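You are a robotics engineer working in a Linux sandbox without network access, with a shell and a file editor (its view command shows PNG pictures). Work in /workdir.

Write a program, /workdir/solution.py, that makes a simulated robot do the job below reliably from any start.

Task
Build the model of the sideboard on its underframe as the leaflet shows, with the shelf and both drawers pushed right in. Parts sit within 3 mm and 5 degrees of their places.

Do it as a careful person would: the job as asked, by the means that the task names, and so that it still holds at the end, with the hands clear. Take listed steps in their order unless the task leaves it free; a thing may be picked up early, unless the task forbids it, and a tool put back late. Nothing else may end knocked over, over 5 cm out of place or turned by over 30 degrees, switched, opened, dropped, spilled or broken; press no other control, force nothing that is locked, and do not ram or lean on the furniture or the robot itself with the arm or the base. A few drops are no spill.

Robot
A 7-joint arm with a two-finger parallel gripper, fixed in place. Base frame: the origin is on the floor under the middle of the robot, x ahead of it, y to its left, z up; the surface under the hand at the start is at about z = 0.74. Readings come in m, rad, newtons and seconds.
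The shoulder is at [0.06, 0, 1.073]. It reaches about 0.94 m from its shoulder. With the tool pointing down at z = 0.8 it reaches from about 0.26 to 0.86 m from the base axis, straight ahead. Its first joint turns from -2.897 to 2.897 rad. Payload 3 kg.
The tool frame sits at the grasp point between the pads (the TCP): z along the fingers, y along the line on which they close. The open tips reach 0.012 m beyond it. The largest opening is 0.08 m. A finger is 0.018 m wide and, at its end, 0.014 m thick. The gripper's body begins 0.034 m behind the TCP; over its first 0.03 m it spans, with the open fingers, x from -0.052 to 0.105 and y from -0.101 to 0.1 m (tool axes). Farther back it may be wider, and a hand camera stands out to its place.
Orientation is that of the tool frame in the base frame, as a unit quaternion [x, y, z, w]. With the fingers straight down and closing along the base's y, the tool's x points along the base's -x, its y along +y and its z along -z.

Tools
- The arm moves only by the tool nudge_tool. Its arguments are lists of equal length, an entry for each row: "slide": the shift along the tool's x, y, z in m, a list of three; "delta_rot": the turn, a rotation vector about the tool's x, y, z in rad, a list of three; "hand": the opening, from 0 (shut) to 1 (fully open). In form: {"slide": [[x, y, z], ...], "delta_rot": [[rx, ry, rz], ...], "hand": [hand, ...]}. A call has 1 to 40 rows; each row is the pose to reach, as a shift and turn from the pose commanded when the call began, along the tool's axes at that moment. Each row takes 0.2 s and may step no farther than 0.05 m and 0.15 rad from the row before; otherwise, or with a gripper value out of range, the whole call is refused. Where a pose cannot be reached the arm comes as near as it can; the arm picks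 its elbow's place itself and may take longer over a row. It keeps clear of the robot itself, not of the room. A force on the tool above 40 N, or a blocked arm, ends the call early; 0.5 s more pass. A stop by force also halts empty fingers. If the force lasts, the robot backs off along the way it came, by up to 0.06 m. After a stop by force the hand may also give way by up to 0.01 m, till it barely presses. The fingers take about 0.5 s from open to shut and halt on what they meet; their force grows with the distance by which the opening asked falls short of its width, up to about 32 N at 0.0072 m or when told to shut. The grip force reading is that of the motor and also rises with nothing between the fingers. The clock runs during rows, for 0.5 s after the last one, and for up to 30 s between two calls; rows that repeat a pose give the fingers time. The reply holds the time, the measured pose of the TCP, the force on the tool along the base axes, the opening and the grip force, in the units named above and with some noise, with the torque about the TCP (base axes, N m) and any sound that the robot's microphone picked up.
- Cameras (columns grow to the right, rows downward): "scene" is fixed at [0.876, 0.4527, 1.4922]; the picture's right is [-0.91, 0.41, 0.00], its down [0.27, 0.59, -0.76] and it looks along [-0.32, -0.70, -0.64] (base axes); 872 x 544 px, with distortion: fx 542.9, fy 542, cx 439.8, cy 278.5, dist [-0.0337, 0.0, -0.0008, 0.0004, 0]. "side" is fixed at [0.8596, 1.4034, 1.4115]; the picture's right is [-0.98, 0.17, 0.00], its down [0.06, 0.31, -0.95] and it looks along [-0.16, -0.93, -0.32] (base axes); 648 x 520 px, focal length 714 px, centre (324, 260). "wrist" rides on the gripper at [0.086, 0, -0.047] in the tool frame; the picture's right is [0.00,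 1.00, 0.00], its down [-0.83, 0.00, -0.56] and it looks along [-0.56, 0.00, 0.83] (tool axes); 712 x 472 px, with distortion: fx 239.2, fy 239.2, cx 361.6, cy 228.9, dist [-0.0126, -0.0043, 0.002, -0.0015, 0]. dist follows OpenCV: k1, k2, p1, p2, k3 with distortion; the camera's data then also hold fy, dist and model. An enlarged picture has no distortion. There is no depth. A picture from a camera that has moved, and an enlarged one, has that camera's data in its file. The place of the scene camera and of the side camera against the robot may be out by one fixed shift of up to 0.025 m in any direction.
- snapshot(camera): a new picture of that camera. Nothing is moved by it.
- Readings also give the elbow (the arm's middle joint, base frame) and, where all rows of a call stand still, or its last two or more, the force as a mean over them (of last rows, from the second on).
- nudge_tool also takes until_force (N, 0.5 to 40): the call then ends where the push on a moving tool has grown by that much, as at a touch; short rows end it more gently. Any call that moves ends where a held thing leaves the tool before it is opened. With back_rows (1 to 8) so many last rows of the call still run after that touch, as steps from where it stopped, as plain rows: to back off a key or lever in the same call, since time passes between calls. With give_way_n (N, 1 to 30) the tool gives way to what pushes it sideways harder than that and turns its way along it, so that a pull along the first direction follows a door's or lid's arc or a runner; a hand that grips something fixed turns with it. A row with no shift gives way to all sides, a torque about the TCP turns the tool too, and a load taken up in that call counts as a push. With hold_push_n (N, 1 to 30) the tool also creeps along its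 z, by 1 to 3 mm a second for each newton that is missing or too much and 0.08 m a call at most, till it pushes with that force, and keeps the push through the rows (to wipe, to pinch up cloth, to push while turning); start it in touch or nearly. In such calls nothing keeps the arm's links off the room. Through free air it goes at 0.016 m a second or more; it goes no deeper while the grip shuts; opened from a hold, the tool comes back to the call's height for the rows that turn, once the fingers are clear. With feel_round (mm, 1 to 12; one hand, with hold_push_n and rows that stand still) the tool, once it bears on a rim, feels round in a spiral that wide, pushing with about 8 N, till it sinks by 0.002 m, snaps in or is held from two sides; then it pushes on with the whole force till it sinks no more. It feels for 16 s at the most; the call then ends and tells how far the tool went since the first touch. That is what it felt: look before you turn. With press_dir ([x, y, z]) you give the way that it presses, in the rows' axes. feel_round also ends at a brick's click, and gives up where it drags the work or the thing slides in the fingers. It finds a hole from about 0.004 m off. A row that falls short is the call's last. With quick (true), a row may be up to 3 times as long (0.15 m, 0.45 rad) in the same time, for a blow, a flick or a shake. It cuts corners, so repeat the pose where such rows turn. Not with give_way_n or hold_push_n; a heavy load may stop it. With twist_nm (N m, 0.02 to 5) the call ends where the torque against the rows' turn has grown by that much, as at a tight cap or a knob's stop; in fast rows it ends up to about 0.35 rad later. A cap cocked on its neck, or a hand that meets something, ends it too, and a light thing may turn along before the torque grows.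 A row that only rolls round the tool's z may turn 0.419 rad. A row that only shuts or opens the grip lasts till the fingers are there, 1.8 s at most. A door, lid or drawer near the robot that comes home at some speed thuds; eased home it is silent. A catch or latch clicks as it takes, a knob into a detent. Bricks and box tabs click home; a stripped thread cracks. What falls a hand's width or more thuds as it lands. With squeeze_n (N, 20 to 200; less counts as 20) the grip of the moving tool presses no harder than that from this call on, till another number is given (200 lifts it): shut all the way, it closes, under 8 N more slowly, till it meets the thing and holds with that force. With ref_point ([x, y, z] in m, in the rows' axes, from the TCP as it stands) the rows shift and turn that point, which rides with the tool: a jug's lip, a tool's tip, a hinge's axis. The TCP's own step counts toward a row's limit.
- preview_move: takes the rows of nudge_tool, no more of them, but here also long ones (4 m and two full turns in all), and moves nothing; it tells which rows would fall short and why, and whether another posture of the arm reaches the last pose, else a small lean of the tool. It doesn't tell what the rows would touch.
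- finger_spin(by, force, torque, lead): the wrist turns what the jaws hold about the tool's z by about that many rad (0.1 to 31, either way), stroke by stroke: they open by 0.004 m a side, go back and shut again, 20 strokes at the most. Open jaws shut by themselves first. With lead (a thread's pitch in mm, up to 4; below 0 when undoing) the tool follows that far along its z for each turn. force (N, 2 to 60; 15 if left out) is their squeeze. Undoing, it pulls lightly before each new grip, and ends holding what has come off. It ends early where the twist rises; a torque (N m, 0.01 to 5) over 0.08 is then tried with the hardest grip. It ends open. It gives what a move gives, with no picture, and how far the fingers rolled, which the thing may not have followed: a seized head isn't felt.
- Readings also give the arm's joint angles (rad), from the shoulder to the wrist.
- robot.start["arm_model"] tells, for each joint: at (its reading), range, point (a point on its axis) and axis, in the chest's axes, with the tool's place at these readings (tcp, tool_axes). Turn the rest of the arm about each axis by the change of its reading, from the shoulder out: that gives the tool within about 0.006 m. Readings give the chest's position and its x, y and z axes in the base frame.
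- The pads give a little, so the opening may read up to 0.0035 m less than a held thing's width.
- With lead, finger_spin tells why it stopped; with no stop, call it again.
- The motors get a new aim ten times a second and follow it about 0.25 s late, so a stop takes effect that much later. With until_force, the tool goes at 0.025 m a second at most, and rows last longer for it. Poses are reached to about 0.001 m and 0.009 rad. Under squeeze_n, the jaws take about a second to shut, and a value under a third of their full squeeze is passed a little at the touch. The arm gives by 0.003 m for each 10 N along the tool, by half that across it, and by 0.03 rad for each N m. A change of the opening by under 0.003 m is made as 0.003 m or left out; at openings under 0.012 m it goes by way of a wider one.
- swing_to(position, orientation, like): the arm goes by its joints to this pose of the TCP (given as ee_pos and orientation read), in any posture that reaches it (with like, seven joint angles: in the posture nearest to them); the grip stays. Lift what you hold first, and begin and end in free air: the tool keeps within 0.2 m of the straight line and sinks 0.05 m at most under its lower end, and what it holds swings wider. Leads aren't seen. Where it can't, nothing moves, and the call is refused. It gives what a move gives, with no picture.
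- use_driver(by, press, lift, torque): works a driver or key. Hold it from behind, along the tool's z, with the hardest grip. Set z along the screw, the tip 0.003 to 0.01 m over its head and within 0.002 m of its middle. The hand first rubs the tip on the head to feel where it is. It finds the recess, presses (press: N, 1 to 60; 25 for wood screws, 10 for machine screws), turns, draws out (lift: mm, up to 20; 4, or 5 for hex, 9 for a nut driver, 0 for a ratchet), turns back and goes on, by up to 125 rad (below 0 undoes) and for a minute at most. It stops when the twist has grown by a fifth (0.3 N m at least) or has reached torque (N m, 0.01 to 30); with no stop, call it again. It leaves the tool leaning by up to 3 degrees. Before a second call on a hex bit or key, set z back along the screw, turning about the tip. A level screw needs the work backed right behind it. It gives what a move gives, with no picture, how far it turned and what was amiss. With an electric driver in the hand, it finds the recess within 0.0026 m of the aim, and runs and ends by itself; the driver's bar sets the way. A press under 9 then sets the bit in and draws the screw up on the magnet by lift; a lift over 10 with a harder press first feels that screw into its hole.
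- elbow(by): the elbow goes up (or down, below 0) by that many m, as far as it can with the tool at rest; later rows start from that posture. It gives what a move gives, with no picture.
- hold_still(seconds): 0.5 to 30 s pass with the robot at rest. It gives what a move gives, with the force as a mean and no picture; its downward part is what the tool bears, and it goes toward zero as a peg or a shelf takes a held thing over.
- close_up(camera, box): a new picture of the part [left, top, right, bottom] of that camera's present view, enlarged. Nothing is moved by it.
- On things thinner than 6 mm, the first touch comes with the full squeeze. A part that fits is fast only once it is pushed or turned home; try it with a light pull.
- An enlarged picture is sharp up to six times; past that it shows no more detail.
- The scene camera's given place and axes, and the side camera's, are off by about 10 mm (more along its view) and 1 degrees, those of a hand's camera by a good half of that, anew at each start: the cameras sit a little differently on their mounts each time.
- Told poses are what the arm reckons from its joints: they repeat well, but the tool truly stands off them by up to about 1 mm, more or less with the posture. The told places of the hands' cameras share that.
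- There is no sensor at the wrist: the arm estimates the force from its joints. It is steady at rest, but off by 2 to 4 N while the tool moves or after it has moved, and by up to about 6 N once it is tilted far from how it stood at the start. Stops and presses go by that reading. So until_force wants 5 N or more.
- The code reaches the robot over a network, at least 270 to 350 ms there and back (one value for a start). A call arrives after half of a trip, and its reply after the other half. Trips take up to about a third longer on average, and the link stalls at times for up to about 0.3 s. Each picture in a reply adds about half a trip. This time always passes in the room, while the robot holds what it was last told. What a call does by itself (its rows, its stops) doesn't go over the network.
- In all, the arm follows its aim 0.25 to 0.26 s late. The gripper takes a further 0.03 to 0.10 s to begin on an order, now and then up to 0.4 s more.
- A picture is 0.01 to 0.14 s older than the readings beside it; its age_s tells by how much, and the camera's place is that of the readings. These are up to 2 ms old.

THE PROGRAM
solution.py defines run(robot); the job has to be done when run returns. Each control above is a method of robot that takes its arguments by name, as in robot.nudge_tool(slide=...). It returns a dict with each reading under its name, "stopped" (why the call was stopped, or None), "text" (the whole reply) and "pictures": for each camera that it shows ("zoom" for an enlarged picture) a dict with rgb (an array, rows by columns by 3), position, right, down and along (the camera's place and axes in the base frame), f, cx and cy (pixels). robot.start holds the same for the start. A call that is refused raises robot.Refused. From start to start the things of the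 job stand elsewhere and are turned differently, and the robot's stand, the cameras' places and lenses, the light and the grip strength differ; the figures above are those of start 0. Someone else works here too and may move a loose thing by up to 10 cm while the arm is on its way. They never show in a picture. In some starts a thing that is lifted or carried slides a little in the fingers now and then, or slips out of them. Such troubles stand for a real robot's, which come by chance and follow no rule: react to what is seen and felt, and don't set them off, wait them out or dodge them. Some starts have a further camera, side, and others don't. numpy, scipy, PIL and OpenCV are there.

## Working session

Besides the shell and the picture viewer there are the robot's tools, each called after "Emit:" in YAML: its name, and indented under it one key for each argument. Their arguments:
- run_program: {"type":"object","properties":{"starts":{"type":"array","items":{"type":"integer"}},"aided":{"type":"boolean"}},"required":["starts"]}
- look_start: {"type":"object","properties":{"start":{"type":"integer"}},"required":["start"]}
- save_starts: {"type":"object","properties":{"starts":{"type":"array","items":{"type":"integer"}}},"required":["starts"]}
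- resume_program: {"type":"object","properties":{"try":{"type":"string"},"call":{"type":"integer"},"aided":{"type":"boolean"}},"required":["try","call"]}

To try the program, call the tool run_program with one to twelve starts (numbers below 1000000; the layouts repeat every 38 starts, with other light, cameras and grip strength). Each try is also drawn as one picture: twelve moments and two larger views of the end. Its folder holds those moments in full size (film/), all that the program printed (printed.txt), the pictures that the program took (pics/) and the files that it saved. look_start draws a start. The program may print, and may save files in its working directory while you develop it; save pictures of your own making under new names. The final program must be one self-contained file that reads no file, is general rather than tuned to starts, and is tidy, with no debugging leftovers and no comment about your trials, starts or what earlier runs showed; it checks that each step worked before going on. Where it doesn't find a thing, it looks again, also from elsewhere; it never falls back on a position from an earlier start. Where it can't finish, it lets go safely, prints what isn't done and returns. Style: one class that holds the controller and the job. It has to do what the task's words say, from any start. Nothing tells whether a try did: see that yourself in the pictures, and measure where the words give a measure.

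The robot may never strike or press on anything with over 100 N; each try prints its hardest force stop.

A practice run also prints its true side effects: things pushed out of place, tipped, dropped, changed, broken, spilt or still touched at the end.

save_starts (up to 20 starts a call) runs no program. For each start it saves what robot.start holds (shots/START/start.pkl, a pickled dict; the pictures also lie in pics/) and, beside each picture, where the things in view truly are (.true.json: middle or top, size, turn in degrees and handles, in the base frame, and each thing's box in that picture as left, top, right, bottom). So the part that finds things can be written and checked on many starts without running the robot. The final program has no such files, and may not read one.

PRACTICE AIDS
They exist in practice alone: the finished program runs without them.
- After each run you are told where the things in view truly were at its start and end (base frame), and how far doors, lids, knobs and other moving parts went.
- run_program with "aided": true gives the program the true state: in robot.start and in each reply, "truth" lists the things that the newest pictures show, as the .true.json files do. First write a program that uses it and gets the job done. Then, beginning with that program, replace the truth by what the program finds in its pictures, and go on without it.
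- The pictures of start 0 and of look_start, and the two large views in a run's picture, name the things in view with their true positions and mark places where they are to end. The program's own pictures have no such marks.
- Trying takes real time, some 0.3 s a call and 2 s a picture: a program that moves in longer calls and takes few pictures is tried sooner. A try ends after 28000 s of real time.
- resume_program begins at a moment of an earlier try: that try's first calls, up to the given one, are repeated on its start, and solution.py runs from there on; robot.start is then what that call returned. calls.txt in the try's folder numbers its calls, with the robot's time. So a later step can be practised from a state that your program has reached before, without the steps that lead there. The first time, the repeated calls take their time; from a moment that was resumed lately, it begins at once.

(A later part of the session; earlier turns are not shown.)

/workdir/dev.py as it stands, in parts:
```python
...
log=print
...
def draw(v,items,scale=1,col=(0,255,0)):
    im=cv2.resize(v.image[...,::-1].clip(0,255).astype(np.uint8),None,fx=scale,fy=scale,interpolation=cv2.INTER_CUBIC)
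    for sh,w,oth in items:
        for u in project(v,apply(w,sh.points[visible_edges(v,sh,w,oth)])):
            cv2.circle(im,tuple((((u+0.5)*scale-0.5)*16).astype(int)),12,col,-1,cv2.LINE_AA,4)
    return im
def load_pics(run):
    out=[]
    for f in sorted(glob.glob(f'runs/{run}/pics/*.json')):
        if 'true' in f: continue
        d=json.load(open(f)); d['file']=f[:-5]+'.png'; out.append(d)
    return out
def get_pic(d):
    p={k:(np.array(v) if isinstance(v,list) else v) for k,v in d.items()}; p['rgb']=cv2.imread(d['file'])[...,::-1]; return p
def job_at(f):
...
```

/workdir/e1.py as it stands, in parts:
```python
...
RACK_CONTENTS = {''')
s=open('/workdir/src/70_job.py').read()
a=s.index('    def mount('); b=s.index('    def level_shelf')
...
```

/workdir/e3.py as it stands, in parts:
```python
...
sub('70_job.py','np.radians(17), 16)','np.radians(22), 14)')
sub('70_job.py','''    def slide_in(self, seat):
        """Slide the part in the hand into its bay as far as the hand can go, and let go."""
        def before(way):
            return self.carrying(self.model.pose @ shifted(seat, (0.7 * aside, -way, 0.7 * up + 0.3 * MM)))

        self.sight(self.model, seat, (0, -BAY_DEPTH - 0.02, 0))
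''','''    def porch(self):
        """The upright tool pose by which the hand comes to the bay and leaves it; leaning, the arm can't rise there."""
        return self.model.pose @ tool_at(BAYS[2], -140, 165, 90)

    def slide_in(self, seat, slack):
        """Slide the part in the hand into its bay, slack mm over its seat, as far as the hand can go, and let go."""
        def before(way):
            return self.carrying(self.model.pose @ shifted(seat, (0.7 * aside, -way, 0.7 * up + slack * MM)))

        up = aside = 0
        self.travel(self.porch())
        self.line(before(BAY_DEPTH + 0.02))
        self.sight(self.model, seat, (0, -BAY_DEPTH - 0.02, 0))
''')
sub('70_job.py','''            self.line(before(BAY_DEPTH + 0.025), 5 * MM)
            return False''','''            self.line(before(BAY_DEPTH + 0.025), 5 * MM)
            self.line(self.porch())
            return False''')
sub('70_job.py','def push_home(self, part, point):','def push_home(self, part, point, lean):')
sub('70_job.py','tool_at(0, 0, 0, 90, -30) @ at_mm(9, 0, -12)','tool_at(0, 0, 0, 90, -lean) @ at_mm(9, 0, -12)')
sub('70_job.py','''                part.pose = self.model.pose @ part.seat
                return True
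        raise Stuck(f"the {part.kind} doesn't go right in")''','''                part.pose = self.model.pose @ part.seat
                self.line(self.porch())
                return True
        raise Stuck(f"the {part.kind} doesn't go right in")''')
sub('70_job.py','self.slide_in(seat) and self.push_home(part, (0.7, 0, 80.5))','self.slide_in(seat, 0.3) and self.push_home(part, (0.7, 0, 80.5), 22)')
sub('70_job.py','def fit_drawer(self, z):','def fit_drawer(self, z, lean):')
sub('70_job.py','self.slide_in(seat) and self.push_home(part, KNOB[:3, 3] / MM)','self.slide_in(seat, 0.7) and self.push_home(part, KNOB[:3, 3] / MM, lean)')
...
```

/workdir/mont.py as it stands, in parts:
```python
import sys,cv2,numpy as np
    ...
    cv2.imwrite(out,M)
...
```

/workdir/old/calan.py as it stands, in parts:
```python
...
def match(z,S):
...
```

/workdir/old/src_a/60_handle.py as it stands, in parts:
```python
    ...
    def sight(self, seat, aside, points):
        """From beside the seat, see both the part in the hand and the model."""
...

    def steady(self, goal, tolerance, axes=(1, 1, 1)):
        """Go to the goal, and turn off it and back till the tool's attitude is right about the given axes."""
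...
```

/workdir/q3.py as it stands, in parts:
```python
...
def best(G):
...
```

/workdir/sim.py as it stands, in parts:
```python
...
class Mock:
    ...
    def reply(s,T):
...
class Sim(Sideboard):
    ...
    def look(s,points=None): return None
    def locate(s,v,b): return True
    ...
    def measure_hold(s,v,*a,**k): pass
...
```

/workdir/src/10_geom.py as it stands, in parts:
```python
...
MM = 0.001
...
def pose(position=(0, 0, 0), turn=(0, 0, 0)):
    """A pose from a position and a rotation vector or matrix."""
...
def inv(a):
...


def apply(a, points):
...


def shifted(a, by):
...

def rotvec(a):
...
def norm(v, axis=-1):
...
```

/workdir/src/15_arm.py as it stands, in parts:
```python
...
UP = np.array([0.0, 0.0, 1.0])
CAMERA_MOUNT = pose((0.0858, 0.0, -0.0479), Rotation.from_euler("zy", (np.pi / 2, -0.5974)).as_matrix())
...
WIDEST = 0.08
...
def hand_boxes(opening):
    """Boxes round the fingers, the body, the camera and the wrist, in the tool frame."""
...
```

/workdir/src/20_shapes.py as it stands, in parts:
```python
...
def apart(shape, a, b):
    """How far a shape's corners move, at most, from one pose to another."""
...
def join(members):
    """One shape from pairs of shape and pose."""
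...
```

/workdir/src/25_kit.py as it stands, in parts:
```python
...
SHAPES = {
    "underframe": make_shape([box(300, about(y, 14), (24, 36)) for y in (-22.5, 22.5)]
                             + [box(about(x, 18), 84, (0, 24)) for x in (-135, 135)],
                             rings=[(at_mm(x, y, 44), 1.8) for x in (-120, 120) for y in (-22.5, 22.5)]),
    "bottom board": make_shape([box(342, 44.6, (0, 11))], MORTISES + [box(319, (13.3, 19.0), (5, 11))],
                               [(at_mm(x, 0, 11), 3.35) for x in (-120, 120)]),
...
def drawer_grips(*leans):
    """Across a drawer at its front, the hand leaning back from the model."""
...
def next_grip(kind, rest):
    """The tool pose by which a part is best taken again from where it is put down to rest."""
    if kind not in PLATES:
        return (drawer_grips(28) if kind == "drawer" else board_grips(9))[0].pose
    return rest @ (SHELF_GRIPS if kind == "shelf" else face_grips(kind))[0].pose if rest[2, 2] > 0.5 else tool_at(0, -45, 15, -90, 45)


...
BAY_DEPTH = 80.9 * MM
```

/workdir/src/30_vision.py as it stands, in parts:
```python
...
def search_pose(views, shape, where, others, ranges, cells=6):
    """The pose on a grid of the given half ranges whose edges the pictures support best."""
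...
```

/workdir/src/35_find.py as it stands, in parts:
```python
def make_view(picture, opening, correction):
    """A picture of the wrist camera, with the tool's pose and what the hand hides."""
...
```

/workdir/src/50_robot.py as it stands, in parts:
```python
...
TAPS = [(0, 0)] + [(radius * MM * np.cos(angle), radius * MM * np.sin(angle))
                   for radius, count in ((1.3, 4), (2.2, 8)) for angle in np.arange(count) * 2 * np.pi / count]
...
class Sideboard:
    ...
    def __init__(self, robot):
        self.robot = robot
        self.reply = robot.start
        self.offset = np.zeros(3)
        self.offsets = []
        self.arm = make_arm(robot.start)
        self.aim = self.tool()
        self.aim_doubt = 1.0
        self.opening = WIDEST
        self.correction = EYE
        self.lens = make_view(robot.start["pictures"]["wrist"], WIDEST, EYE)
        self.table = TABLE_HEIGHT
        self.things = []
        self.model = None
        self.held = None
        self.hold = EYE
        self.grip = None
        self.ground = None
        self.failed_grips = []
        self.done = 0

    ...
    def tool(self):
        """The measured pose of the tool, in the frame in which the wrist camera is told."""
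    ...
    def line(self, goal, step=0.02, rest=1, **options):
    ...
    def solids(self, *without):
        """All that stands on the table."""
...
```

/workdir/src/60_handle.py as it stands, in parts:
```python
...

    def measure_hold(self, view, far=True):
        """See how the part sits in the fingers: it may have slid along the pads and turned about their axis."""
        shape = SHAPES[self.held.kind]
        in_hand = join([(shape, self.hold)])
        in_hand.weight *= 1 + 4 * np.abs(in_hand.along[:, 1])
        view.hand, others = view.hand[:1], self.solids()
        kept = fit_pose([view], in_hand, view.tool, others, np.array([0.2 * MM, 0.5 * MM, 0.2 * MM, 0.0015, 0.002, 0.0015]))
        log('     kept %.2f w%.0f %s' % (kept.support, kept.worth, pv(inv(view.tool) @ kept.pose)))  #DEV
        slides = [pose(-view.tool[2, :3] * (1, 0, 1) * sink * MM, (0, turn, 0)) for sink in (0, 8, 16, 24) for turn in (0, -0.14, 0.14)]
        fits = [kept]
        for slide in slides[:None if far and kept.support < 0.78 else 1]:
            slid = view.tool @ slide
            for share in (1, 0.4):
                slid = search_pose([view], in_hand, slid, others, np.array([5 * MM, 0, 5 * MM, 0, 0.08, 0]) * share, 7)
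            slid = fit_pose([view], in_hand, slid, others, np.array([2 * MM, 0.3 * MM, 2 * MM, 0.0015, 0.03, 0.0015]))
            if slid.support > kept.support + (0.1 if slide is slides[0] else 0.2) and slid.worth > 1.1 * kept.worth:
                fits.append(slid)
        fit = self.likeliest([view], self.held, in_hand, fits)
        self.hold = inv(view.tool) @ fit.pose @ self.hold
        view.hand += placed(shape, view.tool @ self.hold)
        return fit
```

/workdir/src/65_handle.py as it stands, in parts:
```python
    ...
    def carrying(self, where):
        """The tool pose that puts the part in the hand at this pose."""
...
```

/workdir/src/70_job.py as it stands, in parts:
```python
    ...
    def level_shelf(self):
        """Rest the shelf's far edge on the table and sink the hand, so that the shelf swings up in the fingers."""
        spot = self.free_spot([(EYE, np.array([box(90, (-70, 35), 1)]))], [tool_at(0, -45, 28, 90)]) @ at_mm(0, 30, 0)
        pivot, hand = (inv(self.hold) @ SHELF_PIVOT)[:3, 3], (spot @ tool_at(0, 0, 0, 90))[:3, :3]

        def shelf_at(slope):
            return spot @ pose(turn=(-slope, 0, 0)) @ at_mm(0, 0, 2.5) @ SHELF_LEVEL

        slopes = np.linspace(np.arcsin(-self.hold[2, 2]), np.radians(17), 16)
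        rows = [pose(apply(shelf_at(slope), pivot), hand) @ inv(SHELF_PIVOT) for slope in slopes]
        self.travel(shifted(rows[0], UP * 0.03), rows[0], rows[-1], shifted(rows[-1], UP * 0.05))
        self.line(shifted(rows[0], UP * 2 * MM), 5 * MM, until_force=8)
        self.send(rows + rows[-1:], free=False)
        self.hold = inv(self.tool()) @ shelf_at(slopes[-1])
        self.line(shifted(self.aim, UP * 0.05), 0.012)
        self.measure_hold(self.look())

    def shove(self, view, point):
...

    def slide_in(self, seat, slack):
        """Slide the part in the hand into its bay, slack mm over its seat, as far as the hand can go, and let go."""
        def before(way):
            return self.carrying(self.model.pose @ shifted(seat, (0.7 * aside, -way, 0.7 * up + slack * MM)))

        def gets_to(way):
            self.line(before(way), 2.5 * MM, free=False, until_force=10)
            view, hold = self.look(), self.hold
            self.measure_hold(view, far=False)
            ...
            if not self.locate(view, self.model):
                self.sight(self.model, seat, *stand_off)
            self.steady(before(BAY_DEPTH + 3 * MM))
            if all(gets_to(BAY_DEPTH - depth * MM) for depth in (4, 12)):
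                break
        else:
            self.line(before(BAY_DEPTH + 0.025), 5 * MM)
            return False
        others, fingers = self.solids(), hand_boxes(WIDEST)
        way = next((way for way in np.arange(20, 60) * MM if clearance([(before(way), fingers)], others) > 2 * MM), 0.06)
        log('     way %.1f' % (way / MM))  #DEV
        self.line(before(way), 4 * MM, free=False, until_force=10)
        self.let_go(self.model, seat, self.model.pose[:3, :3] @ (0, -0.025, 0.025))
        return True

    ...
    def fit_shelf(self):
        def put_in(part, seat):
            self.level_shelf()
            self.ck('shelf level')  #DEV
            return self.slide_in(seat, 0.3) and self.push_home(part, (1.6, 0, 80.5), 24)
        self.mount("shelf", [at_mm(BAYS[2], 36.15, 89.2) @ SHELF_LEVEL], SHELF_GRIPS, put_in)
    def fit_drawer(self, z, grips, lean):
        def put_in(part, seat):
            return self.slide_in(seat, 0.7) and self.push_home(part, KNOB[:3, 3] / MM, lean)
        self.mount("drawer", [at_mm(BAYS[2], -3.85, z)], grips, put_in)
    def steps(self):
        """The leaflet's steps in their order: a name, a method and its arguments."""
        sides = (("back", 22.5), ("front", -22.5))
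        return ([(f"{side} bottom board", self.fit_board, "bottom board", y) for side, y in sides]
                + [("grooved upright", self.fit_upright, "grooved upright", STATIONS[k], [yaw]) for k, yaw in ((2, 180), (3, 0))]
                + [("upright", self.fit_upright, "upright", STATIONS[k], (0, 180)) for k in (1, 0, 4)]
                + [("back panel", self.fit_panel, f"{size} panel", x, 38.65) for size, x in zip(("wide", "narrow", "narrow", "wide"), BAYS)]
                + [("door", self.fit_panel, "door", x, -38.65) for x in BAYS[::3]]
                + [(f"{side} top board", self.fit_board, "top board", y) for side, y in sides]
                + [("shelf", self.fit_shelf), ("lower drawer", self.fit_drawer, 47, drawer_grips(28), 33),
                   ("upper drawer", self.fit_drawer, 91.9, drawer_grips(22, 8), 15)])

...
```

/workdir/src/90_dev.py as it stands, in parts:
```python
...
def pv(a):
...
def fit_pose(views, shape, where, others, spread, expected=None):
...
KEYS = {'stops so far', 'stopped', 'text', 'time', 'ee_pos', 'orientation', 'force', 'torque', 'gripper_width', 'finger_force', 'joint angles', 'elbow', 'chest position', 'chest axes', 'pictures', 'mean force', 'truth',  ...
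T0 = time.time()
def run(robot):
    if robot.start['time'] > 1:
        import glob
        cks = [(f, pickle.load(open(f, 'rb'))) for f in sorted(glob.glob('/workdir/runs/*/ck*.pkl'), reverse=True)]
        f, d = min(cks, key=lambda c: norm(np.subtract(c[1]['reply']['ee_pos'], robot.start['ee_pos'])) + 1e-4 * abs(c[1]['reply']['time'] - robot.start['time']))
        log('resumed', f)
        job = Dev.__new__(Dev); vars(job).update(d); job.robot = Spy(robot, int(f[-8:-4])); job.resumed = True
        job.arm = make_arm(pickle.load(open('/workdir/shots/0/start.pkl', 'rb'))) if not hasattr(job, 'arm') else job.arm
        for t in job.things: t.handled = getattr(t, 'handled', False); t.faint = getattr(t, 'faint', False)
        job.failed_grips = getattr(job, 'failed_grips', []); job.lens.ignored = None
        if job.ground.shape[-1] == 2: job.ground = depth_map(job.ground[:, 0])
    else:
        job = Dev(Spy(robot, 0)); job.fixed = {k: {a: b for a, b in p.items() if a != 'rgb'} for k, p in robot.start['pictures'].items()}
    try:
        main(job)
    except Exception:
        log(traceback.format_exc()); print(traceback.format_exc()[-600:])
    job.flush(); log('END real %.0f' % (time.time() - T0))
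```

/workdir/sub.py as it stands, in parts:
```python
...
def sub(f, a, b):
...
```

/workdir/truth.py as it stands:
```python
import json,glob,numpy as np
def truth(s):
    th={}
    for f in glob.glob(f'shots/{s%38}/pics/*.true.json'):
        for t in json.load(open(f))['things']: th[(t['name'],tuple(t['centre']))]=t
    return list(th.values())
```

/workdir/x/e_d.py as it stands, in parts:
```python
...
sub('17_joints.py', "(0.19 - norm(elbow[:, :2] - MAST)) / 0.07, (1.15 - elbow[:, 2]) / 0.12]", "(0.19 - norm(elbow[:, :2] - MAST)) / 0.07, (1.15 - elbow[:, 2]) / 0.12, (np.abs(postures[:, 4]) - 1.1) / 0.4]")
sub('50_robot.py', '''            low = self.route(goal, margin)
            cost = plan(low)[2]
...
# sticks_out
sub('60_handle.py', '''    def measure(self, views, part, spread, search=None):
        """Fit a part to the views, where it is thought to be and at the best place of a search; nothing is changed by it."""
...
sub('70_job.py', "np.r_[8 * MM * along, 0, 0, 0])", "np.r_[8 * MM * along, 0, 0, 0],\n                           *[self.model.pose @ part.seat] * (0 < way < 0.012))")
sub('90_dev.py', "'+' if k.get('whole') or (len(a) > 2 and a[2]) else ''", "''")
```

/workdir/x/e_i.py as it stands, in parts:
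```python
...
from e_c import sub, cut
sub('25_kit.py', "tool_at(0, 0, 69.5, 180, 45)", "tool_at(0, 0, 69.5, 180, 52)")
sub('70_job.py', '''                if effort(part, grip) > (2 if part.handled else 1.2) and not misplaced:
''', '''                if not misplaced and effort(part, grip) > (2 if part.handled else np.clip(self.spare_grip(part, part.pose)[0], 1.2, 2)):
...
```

```bash
cd /workdir; cat > x/hold_t.py <<'E'
import sys,re; sys.path.insert(0,'/workdir')
from dev import *
import dev; dev.log=lambda *a:None
def looks(run):
    out=[];fs=[d for d in load_pics(run) if '/000_' not in d['file']]
    for l in open(f'runs/{run}/log.txt'):
        m=re.match(r'\s*(\d+) look',l)
        if m: out.append(int(m.group(1)))
    return dict(zip(out,fs))
def middles(run):
    ys=[];cur=None
    for l in open(f'runs/{run}/log.txt'):
        if l.startswith('STEP 15'): break
        if l.startswith('MOUNT'): cur=0
        m=re.search(r'hold sup ([\d.]+).*d\(tool\) \[([^|]*)\|',l)
        if m: cur+=float(m.group(2).split()[1])*MM; ys.append(cur)
    return ys
def shelf_case(run):
    n=[int(l.split()[1]) for l in open(f'runs/{run}/log.txt') if l.startswith('CK') and 'shelf level' in l][0]
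    j=job_at(f'runs/{run}/ck{n:04d}.pkl'); j.middles=middles(run)
    return j,make_view(get_pic(looks(run)[n]),j.reply['gripper_width'],j.correction),n
if __name__=='__main__':
  ims=[]
  for run in sys.argv[1:]:
    j,v,n=shelf_case(run); sh=SHAPES['shelf']; v.hand=v.hand[:1]
    ims.append(draw(v,[(sh,v.tool@j.hold,[])],3)[300*3:420*3,225*3:495*3])
    j.hold=shifted(j.hold,(0,np.median(j.middles)-(j.hold@j.grip.pose)[1,3],0))
    ih=join([(sh,j.hold)]); ih.weight*=1+4*np.abs(ih.along[:,1])
    ray=apply(j.hold,(0,0,0.07))-CAMERA_MOUNT[:3,3]; ray[1]=0; ray/=norm(ray)
    out=[];best=None
    for d in range(-10,7,2):
        w=search_pose([v],ih,v.tool@pose(ray*d*MM),[],(0,0,0,0,0.03,0))
        f=fit_pose([v],ih,w,[],np.array([1*MM,.2*MM,1*MM,.0015,.03,.0015]))
        o=inv(v.tool)@f.pose
        out.append('%.1f:%.2f/%.0f'%(o[:3,3]@ray/MM,f.support,f.worth))
        if best is None or f.worth>best.worth: best=f
    print(run,' '.join(out))
    ims.append(draw(v,[(ih,best.pose,[])],3)[300*3:420*3,225*3:495*3])
  cv2.imwrite('x/v.png',np.vstack([np.hstack(ims[k:k+2]) for k in range(0,min(len(ims),8),2)]))
E
python3 x/hold_t.py 037_start43 040_start61 040_start50 040_start56 040_start63 037_start45 037_start47 037_start77 040_start52 040_start58 040_start62 040_start60 040_start69
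```

```text
037_start43 -4.8:0.80/491 -4.3:0.83/526 -3.2:0.83/517 -1.8:0.83/508 -0.6:0.83/500 0.4:0.83/496 1.3:0.81/476 2.3:0.81/468 3.2:0.81/466
040_start61 -7.5:0.72/326 -5.7:0.76/366 -4.5:0.78/399 -1.7:0.77/361 -0.3:0.78/366 0.8:0.79/378 2.3:0.79/374 3.8:0.78/368 5.1:0.77/367
040_start50 -5.7:0.84/483 -5.4:0.84/483 -5.0:0.84/483 -2.6:0.82/424 -1.1:0.83/422 0.1:0.83/431 1.3:0.83/426 2.8:0.83/418 4.2:0.84/415
040_start56 -4.7:0.88/563 -4.5:0.88/561 -4.1:0.88/547 -0.9:0.86/482 0.2:0.87/484 1.5:0.86/477 2.6:0.86/468 3.6:0.86/466 4.7:0.86/459
040_start63 -1.7:0.87/560 -1.5:0.87/561 -1.3:0.87/555 -1.1:0.87/553 -0.8:0.87/548 2.0:0.85/486 2.9:0.86/493 3.8:0.86/486 4.9:0.86/478
037_start45 -6.4:0.85/515 -3.5:0.86/491 -2.7:0.86/499 -1.7:0.87/495 -0.8:0.86/488 0.2:0.86/484 1.3:0.86/477 2.4:0.86/469 3.6:0.84/450
037_start47 -5.3:0.77/404 -3.5:0.84/481 -2.6:0.82/468 -1.8:0.82/464 -0.4:0.81/441 1.0:0.82/434 2.3:0.81/426 3.7:0.81/422 5.2:0.81/416
037_start77 -3.6:0.87/594 -3.4:0.87/594 -3.0:0.87/590 -1.7:0.86/539 0.1:0.86/512 1.3:0.87/520 2.4:0.87/509 3.1:0.87/508 4.0:0.87/501
040_start52 -4.8:0.84/487 -4.5:0.86/488 -3.1:0.87/467 -1.6:0.86/435 0.1:0.86/437 1.3:0.86/433 2.5:0.86/426 3.7:0.86/421 4.9:0.86/416
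040_start58 -2.8:0.73/432 -2.7:0.73/427 -2.5:0.73/432 -2.0:0.74/430 0.0:0.77/444 1.7:0.81/486 3.3:0.80/469 4.6:0.81/480 5.6:0.81/475
040_start62 -3.4:0.85/511 -3.2:0.87/526 -3.0:0.86/516 -2.7:0.86/517 -2.2:0.85/492 1.1:0.86/469 2.7:0.85/436 4.0:0.86/444 5.2:0.86/441
040_start60 -7.1:0.77/462 -4.8:0.76/422 -2.9:0.76/424 -1.7:0.77/420 -0.0:0.77/421 0.9:0.78/419 1.9:0.77/422 3.0:0.78/420 4.2:0.77/408
040_start69 -5.8:0.82/533 -5.6:0.82/529 -5.2:0.81/521 -2.3:0.79/448 -1.3:0.80/453 0.1:0.80/457 1.3:0.80/455 2.3:0.80/448 3.3:0.80/424
```

View /workdir/x/v.png

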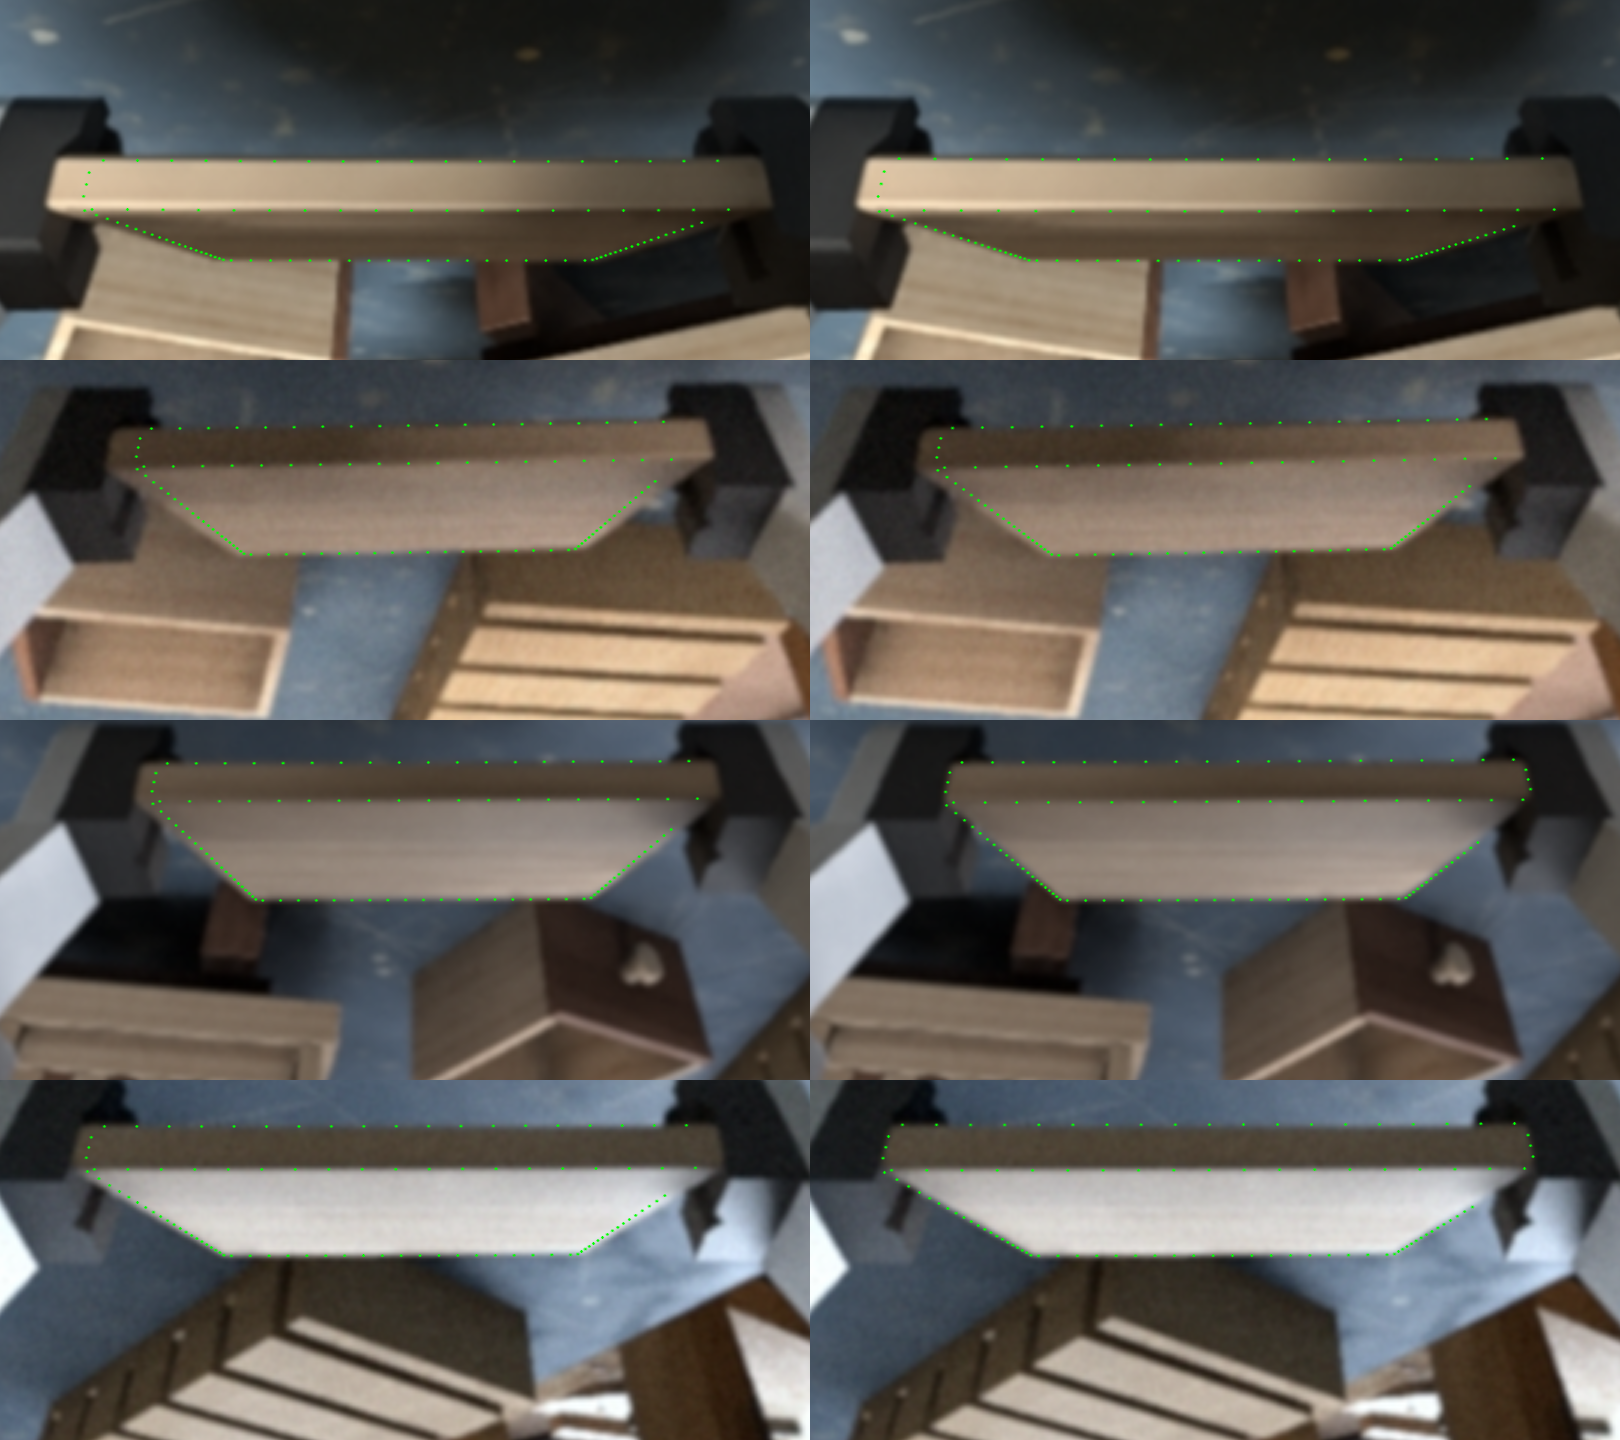

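```bash
cd /workdir; cat > x/hold_u.py <<'E'
import sys,re; sys.path[:0]=['/workdir','/workdir/x']
from hold_t import *
ims=[]
runs=[f[5:] for f in sorted(glob.glob('runs/037*')+glob.glob('runs/040*')) if '71' not in f[-2:]]
for run in runs:
    j,v,n=shelf_case(run); sh=SHAPES['shelf']; v.hand=v.hand[:1]
    l=[l for l in open(f'runs/{run}/log.txt').read().split('shelf level')[0].splitlines() if 'hold sup' in l][-1]
    m=re.search(r'\[([^|]*)\|([^\]]*)\]',l); d=pose(np.array(m.group(1).split(),float)*MM,np.array(m.group(2).split(),float)*MM)
    h=inv(d)@j.hold
    # as planned: no turn about x and z, centred
    off=h@j.grip.pose; h=pose(off[:3,3]*(1,0,1)+(0,np.median(j.middles),0),rotvec(off)*(0,1,0))@inv(j.grip.pose)
    s=h@pose((5*MM,0,0),(0,-0.04,0))
    w=search_pose([v],sh,v.tool@s,[],(6*MM,0,0,0,0.07,0),12)
    j.hold=inv(v.tool)@w; h1=j.hold
    f=j.measure_hold(v); f=j.measure_hold(v); v.hand=v.hand[:1]
    print(run,pv(inv(h)@h1),'then',pv(inv(h1)@j.hold),'%.2f %.0f'%(f.support,f.worth))
    ims.append(draw(v,[(sh,v.tool@j.hold,[])],2)[312*2:412*2,228*2:492*2])
ims+=[ims[0]*0]*(-len(ims)%3)
cv2.imwrite('x/v.png',np.vstack([np.hstack(ims[k:k+3]) for k in range(0,len(ims),3)]))
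E
python3 x/hold_u.py
```

```text
037_start43 [0.50 0.00 -0.18 | 0.0 -34.2 -0.0] then [-0.05 0.10 -0.21 | -0.3 0.8 -1.1] 0.80 535
037_start45 [1.00 -0.00 -0.16 | -0.0 -40.0 0.0] then [-0.25 -0.00 -0.33 | -0.1 5.3 1.1] 0.86 552
037_start47 [0.50 -0.00 -0.18 | 0.0 -40.0 -0.0] then [-0.03 0.20 -0.49 | 0.2 1.8 -1.9] 0.77 435
037_start49 [0.50 0.00 -0.18 | 0.0 -57.5 0.0] then [0.00 0.52 -0.22 | 0.3 4.8 -2.6] 0.86 555
037_start51 [-0.50 0.00 -0.22 | 0.0 -22.5 0.0] then [0.40 0.00 -0.12 | 0.7 -1.0 -1.6] 0.81 530
037_start53 [0.50 0.00 -0.18 | 0.0 -40.0 -0.0] then [0.10 -0.13 -0.07 | -1.4 -0.9 6.2] 0.86 522
037_start55 [4.00 -0.00 -0.04 | 0.0 -110.0 -0.0] then [0.49 0.44 -0.12 | 0.2 0.6 -3.6] 0.93 527
037_start57 [-0.50 0.00 -0.22 | -0.0 -51.7 0.0] then [0.13 -0.14 -0.03 | -1.6 5.5 8.8] 0.78 548
037_start59 [0.50 0.00 -0.18 | 0.0 -51.7 -0.0] then [0.08 0.51 -0.25 | -0.9 4.0 3.0] 0.83 486
037_start67 [0.50 -0.00 -0.18 | 0.0 -51.7 0.0] then [0.03 0.08 0.12 | 0.5 3.1 -7.6] 0.80 548
037_start77 [1.00 -0.00 -0.16 | -0.0 -45.8 -0.0] then [0.34 0.64 -0.45 | -1.5 -2.6 7.9] 0.86 556
040_start44 [1.50 -0.00 -0.14 | -0.0 -51.7 -0.0] then [-3.47 0.20 -12.98 | -0.1 91.0 0.5] 0.77 436
040_start46 [-0.50 0.00 -0.22 | 0.0 -34.2 -0.0] then [0.31 0.05 -0.05 | 1.0 -2.6 -5.5] 0.81 513
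040_start50 [0.00 0.00 -0.20 | -0.0 -45.8 -0.0] then [-0.12 0.05 0.03 | 0.2 6.1 -0.7] 0.84 483
040_start52 [0.50 -0.00 -0.18 | -0.0 -45.8 -0.0] then [0.36 0.35 -0.27 | -1.4 0.2 7.3] 0.87 465
040_start54 [0.50 0.00 -0.18 | 0.0 -40.0 0.0] then [-0.38 0.01 -0.21 | 0.2 8.7 -1.7] 0.86 517
040_start56 [0.50 -0.00 -0.18 | -0.0 -63.3 -0.0] then [-0.03 0.00 -0.14 | 0.3 5.8 0.9] 0.88 559
040_start58 [0.50 -0.00 -0.18 | -0.0 -69.2 0.0] then [-0.06 -0.28 0.13 | -2.8 11.0 11.0] 0.73 425
040_start60 [0.00 0.00 -0.20 | -0.0 -45.8 0.0] then [0.39 -0.11 -0.34 | -1.3 -3.4 7.5] 0.77 447
040_start61 [0.50 0.00 -0.18 | 0.0 -40.0 -0.0] then [0.37 -0.01 0.02 | -1.4 -0.6 6.0] 0.73 370
040_start62 [0.50 -0.00 -0.18 | -0.0 -51.7 -0.0] then [0.45 0.21 -0.06 | -1.1 -3.6 4.0] 0.84 468
040_start63 [1.00 0.00 -0.16 | -0.0 -45.8 -0.0] then [-0.12 0.04 0.01 | -0.3 4.2 2.5] 0.86 522
040_start69 [-0.50 0.00 -0.22 | -0.0 -51.7 -0.0] then [0.26 0.23 -0.16 | -0.5 3.0 2.4] 0.80 488
```

View /workdir/x/v.png

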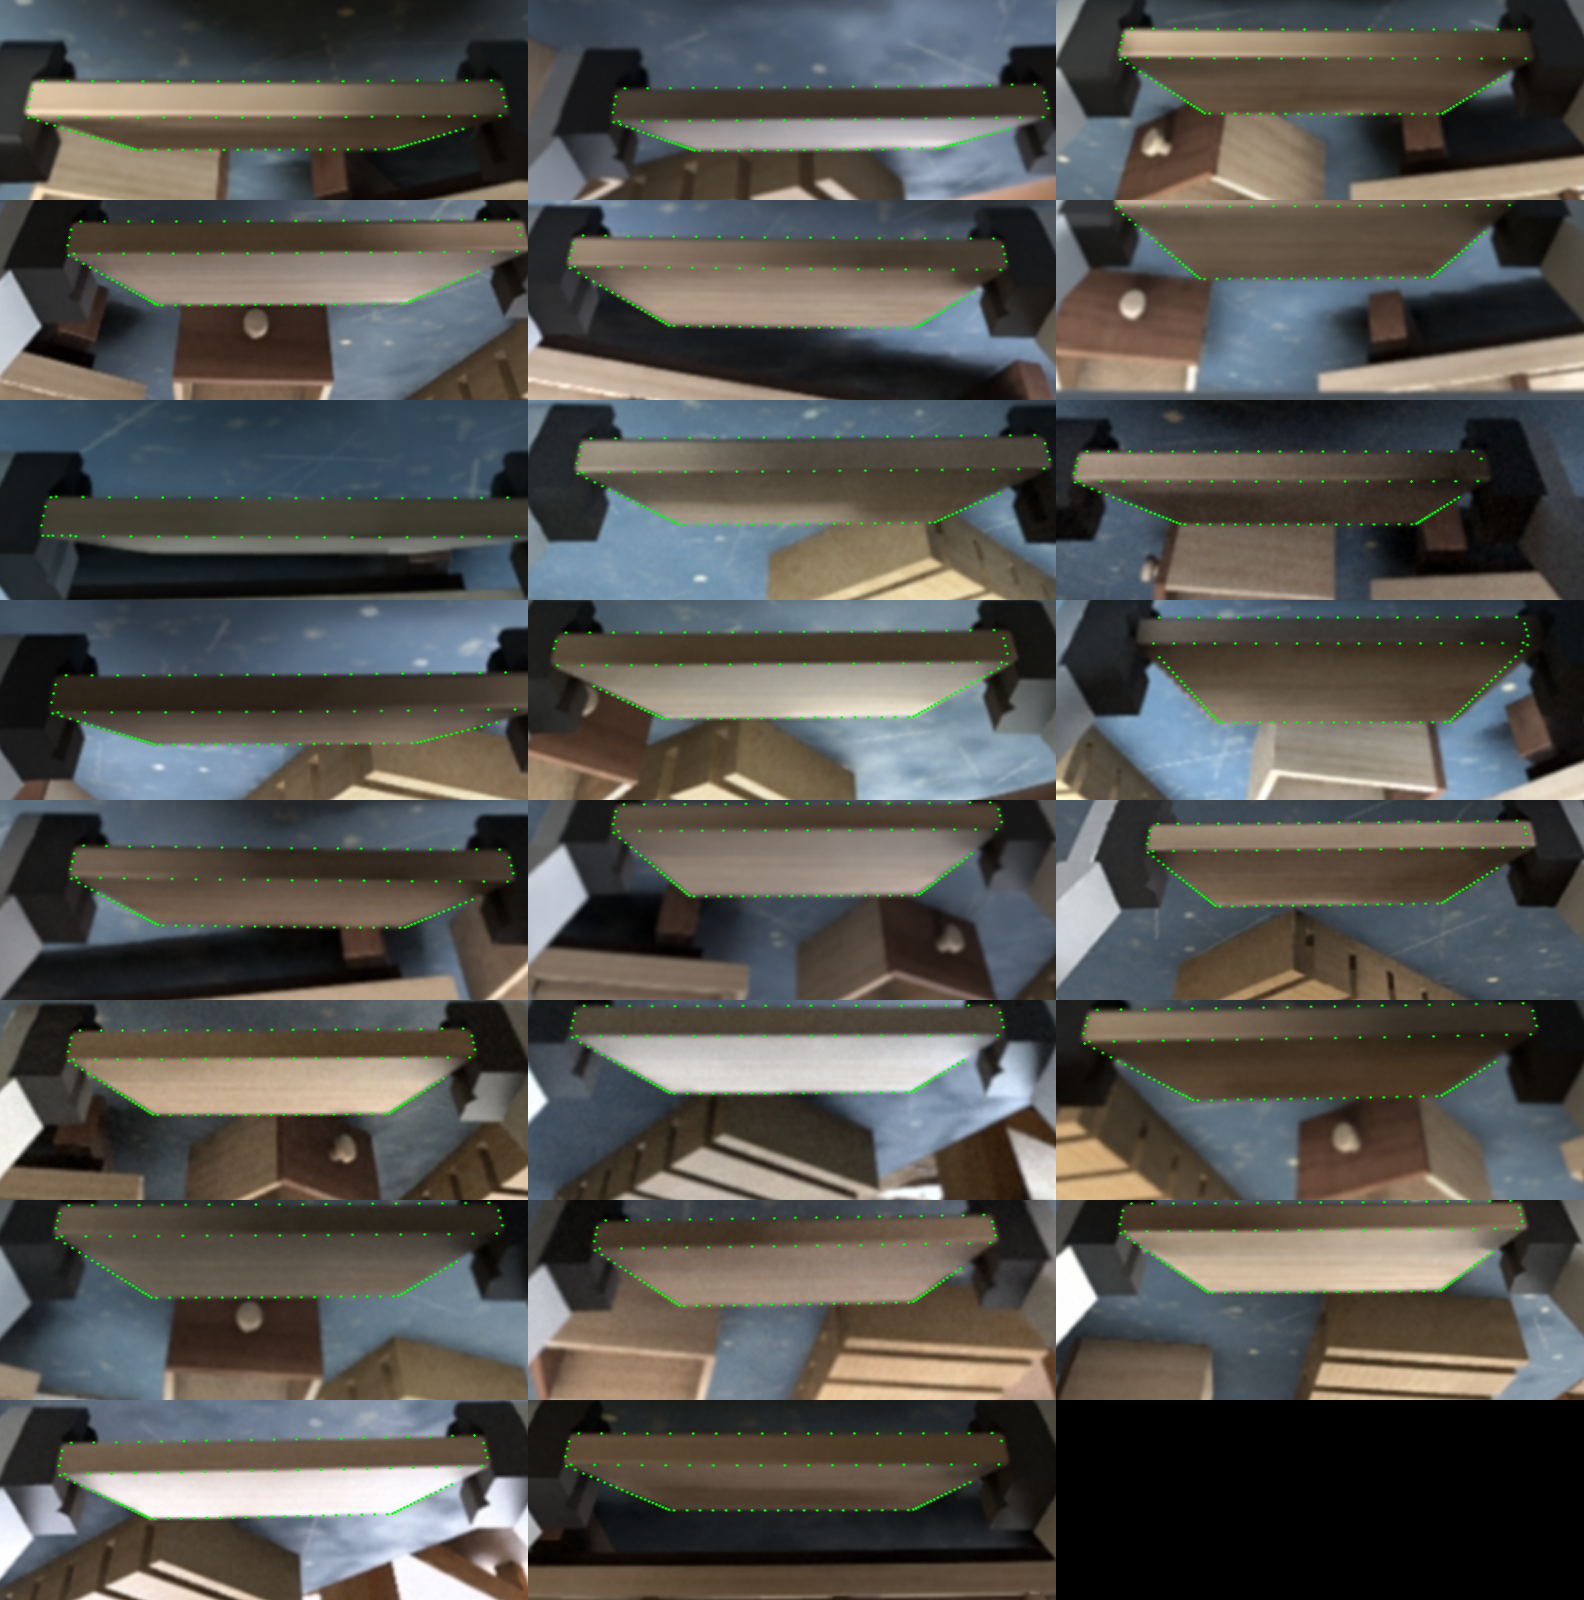

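```bash
cd /workdir; cat > x/e_41.py <<'E'
import sys; sys.path[:0]=['/workdir','/workdir/x']
from e_c import sub, cut
sub('50_robot.py','''        self.grip = None
''','''        self.grip = None
        self.middles = [0.0]
''')
sub('60_handle.py','''    def measure_hold(self, view, far=True):
        """See how the part sits in the fingers: it may have slid along the pads and turned about their axis."""
        shape = SHAPES[self.held.kind]
''','''    def centre_hold(self):
        """The pads keep every part midway between them: put it where the camera has seen that middle so far."""
        self.hold = shifted(self.hold, (0, np.median(self.middles) - (self.hold @ self.grip.pose)[1, 3], 0))

    def measure_hold(self, view, far=True):
        """See how the part sits in the fingers: it may have slid along the pads and turned about their axis."""
        shape = SHAPES[self.held.kind]
        self.centre_hold()
''')
sub('60_handle.py','''        self.hold = inv(view.tool) @ fit.pose @ self.hold
''','''        self.hold = inv(view.tool) @ fit.pose @ self.hold
        self.middles.append((self.hold @ self.grip.pose)[1, 3])
        log('     middle %.2f of %.2f' % (self.middles[-1] / MM, np.median(self.middles) / MM))  #DEV
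        self.centre_hold()
''')
sub('70_job.py','''        """Rest the shelf's far edge on the table and sink the hand, so that the shelf swings up in the fingers."""
''','''        """Rest the shelf's far edge on the table and sink the hand, so that the shelf swings up in the fingers.

        Its near end rides up a little along the pads as it does.
        """
''')
sub('70_job.py','''        self.hold = inv(self.tool()) @ shelf_at(slopes[-1])
        self.line(shifted(self.aim, UP * 0.05), 0.012)
        self.measure_hold(self.look())
''','''        self.hold = inv(rows[-1]) @ shelf_at(slopes[-1]) @ pose((0.5 * MM, 0, 0), (0, -0.046, 0))
        self.line(shifted(self.aim, UP * 0.05), 0.012)
        view = self.look()
        view.hand = view.hand[:1]
        self.hold = inv(view.tool) @ search_pose([view], SHAPES["shelf"], view.tool @ self.hold, [], (2.5 * MM, 0, 0, 0, 0.035, 0), 8)
        self.measure_hold(view)
''')
s=open('src/70_job.py').read()
a=s.index('    def slide_in('); b=s.index('        others, fingers = self.solids(), hand_boxes(WIDEST)')
s=s[:a]+'''    def slide_in(self, seat):
        """Slide the part in the hand into its bay, as far as the hand can go, and let go.

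        How it sits in the fingers is seen from a little lower, where no edge of the model lies behind its far end.
        """
        def before(way, lower=0.0):
            return self.carrying(self.model.pose @ shifted(seat, (0.7 * aside, -way, 0.7 * (up + MM) - lower)))

        def gets_to(way):
            self.line(before(way), 2.5 * MM, free=False, until_force=10)
            view, hold = self.look(), self.hold
            self.measure_hold(view, far=False)
            moved, self.hold = apart(SHAPES[self.held.kind], hold, self.hold), hold
            shove = self.shove(view, seat[:3, 3] * (1, 0, 1) - (0, 0.045, 0))
            log('     SLIDE %.0f at %.1f %.1f shove %.1f held %.1f' % (way / MM, aside / MM, up / MM, shove / MM, moved / MM))  #DEV
            return shove < 1.5 * MM + 0.1 * (BAY_DEPTH - way) and moved < 2 * MM + 0.2 * (BAY_DEPTH - way)

        stand_off = (0, -BAY_DEPTH - 0.026, -0.01), (0, -0.02, 0), (0, -0.045, 0.025)
        self.sight(self.model, seat, *stand_off)
        for up, aside in TAPS[:9]:
            self.line(before(BAY_DEPTH + 8 * MM, 0.01), 5 * MM)
            view = self.look()
            self.measure_hold(view, far=False)
            if not self.locate(view, self.model):
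                self.sight(self.model, seat, *stand_off)
            self.line(before(BAY_DEPTH + 7 * MM), 5 * MM)
            self.steady(before(BAY_DEPTH + 3 * MM))
            if all(gets_to(BAY_DEPTH - depth * MM) for depth in (4, 12)):
                break
            self.line(before(BAY_DEPTH + 8 * MM), 5 * MM, 0)
        else:
            self.line(before(BAY_DEPTH + 0.025), 5 * MM)
            return False
'''+s[b:]
open('src/70_job.py','w').write(s)
sub('70_job.py','self.slide_in(seat, 0.3)','self.slide_in(seat)')
sub('70_job.py','self.slide_in(seat, 0.7)','self.slide_in(seat)')
sub('70_job.py','drawer_grips(28), 33','drawer_grips(22), 33')
sub('25_kit.py','drawer_grips(28)','drawer_grips(22)')
sub('90_dev.py',"        job.failed_grips = getattr","        job.middles = getattr(job, 'middles', None) or old_middles(f)\n        job.failed_grips = getattr")
sub('90_dev.py','T0 = time.time()\n','''T0 = time.time()
def old_middles(f):
    import re
    ys, cur = [0.0], 0
    for l in open(os.path.dirname(f) + '/log.txt'):
        if l.startswith('STEP 15'): break
        if l.startswith('MOUNT'): cur = 0
        m = re.search(r'hold sup ([\\d.]+).*d\\(tool\\) \\[([^|]*)\\|', l)
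        if m: cur += float(m.group(2).split()[1]) * MM; ys.append(cur)
    return ys
''')
E
python3 x/e_41.py; cat x/full.py; grep -h " way " runs/040*/log.txt | tr -s ' ' | paste - - - | head -12; cat sim.py | head -80; cat simall.sh
```

```text
def main(s):
    s.build()
    s.ext(s.model.pose[:3,3]+[0,0,0.08],0.22)
 way 20.0	 way 27.0	 way 20.0
 way 23.0	 way 28.0	 way 20.0
 way 32.0	 way 28.0	 way 20.0
 way 23.0	 way 29.0	 way 20.0
 way 21.0	 way 25.0	 way 20.0
 way 21.0	 way 24.0	 way 20.0
 way 27.0	 way 28.0	 way 20.0
 way 20.0	 way 28.0	 way 20.0
 way 20.0	 way 29.0	 way 20.0
 way 20.0	 way 29.0	 way 21.0
 way 28.0	 way 27.0	 way 20.0
 way 20.0	 way 28.0	 way 20.0
# kinematic dry run of the whole job with perfect vision
exec(open('dev.py').read())
import os
def layout(s):
    for f in sorted(glob.glob('runs/0[2-9]*_start*/log.txt'),reverse=True):
        r=f.split('/')[1]
        if int(r[:3])>25 and int(r.split('start')[1])%38==s and 'surveyed real' in open(f).read():
            return ck_of(r,'surveyed')
    if os.path.exists(f'v/things{s}.pkl'):
        j=ck_of('026_start0' if os.path.exists('runs/026_start0') else '026_start1','surveyed'); j.things=pickle.load(open(f'v/things{s}.pkl','rb'))
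        for t in j.things: t.eased=None
        j.model=j.all_of('underframe')[0]
        if j.model.pose[:3,1]@(j.model.pose[:3,3]-SHOULDER)<0: j.model.pose=j.model.pose@HALF_TURN
        j.ground=depth_map(np.vstack([apply(t.pose,corners(SHAPES[t.kind]))[:,:2] for t in j.things if t.kind!='leaflet']))
        return j
class Refused(Exception): pass
class Mock:
    Refused=Refused
    def __init__(s,job,q): s.j=job; s.q=np.array([q],float); s.cmd=job.tool(); s.w=0.08; s.rows=0; s.sw=0; s.notes=[]; s.trace=[]; s.grab=None
    def reply(s,T):
        return {'ee_pos':list(T[:3,3]-s.j.offset),'orientation':list(Rotation.from_matrix(T[:3,:3]).as_quat()),'joint angles':list(s.q[0]),'gripper_width':s.w,'stopped':None,'force':[0,0,0],'time':0}
    def nudge_tool(s,slide,delta_rot,hand,**o):
        j=s.j; base=j.aim; prev=EYE; worst=(1,0); room=(1,0)
        s.w=max(hand[-1]*.08, s.grab.width-.0015) if s.grab and hand[-1]==0 else hand[-1]*.08
        if hand[-1]>0 and not j.held and not j.taking: s.grab=None
        obs=j.solids(*j.ignore) if j.travelling else None
        for a,b in zip(slide,delta_rot):
            st=pose(a,b); d=inv(prev)@st; prev=st
            assert norm(d[:3,3])<=0.05 and norm(rotvec(d))<=0.15,(d,j.done)
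            T=base@st; s.q=follow(j.arm,s.q,T)[0]; s.rows+=1
            pl,_,P,A=arm_at(j.arm,s.q); m=np.minimum(s.q-j.arm.ends[0],j.arm.ends[1]-s.q)[0]
            bar=norm(np.stack([P[0,5],P[0,6],(P[0,6]+pl[0])/2])[:,None]-(SHOULDER+np.array([[-.1],[0],[.1]])*A[0,1])).min()
            if m.min()<0.05: s.note('lim q%d'%(m.argmin()+1),m.min())
            if bar<0.17: s.note('bar',bar)
            bul=norm(P[0,5]+.08*A[0,5]-.1*A[0,4]-SHOULDER-np.array([[-.05],[0],[.05]])*A[0,1]).min()
            if bul<0.165: s.note('BULGE',bul)
            if norm(P[0,3,:2]-MAST)<0.12: s.note('mast',norm(P[0,3,:2]-MAST))
            if norm(pl[0]-T[:3,3])>0.002: s.note('reach',-norm(pl[0]-T[:3,3]))
            if obs is not None:
                c=clearance([(T,hand_boxes(s.w))]+(placed(SHAPES[j.held.kind],T@j.hold) if j.held else []),obs)
                if c<0.008: s.note('room',c)
            elif not j.held or 1:
                c=clearance([(T,hand_boxes(s.w)[6:])],j.solids()+[(flat(0,0,j.table),np.array([box(3000,3000,(-100,0))]))])
                if c<0.002: s.note('HAND',c)
            s.trace.append((j.done,T,j.held and (j.held.kind,T@j.hold)))
        if j.verbose and j.done in j.verbose: print(j.done,j.where,len(slide),'polar',to_polar(T),'q',s.q[0],file=sys.stderr)
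        return s.reply(T)
    def note(s,what,v):
        k=(s.j.done,what,s.j.where)
        for n in s.notes:
            if n[0]==k: n[1]=min(n[1],v); return
        s.notes.append([k,v])
    def swing_to(s,position,orientation,like):
        s.q=np.array([like]); s.sw+=1
        if s.j.verbose and s.j.done in s.j.verbose: print('   swivel',s.q[0],file=sys.stderr)
        T=pose(np.add(position,s.j.offset),Rotation.from_quat(orientation).as_matrix()); s.q=follow(s.j.arm,s.q,T)[0]
        return s.reply(T)
class Sim(Sideboard):
    travelling=False; ignore=(); taking=False; where=''
    def survey(s): pass
    def look(s,points=None): return None
    def locate(s,v,b): return True
    def measure(s,views,thing,*a,**k): return SimpleNamespace(pose=thing.pose,support=1,worth=100,count=100)
    def measure_hold(s,v,*a,**k): pass
    def ck(s,l=''): pass
    def ext(s,*a): pass
    def shove(s,*a): return 0
    def seek(s,*a): pass
    def drag(s,*a): s.near.append("DRAG"); return super().drag(*a)
    def travel(s,*a):
        s.travelling=True; s.where='T>'+sys._getframe(1).f_code.co_name; super().travel(*a); s.travelling=False
    def send(s,rows,free=True,**o):
        if not s.travelling:
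            f=sys._getframe(1)
            while f.f_code.co_name in('line','set_hand','steady','enter'): f=f.f_back
            s.where=f.f_code.co_name
        return super().send(rows,free,**o)
    def take(s,part,grip):
        s.robot.grab=grip; s.taking=True; r=super().take(part,grip); s.taking=False; return r
    def bring_near(s,part):
export OMP_NUM_THREADS=1 OPENBLAS_NUM_THREADS=1; (python3 sim.py ${1:-33,10,3,0,1,2,4,5,6,8,9} > /tmp/s1.txt 2>&1 & python3 sim.py ${2:-12,29,7,11,13,15,19,21,24,31,35} > /tmp/s2.txt 2>&1; wait); cat /tmp/s1.txt /tmp/s2.txt | sed -e "s/done 18 //; s/'//g; s/=0\./=./g; s/=-0\./=-./g"
```

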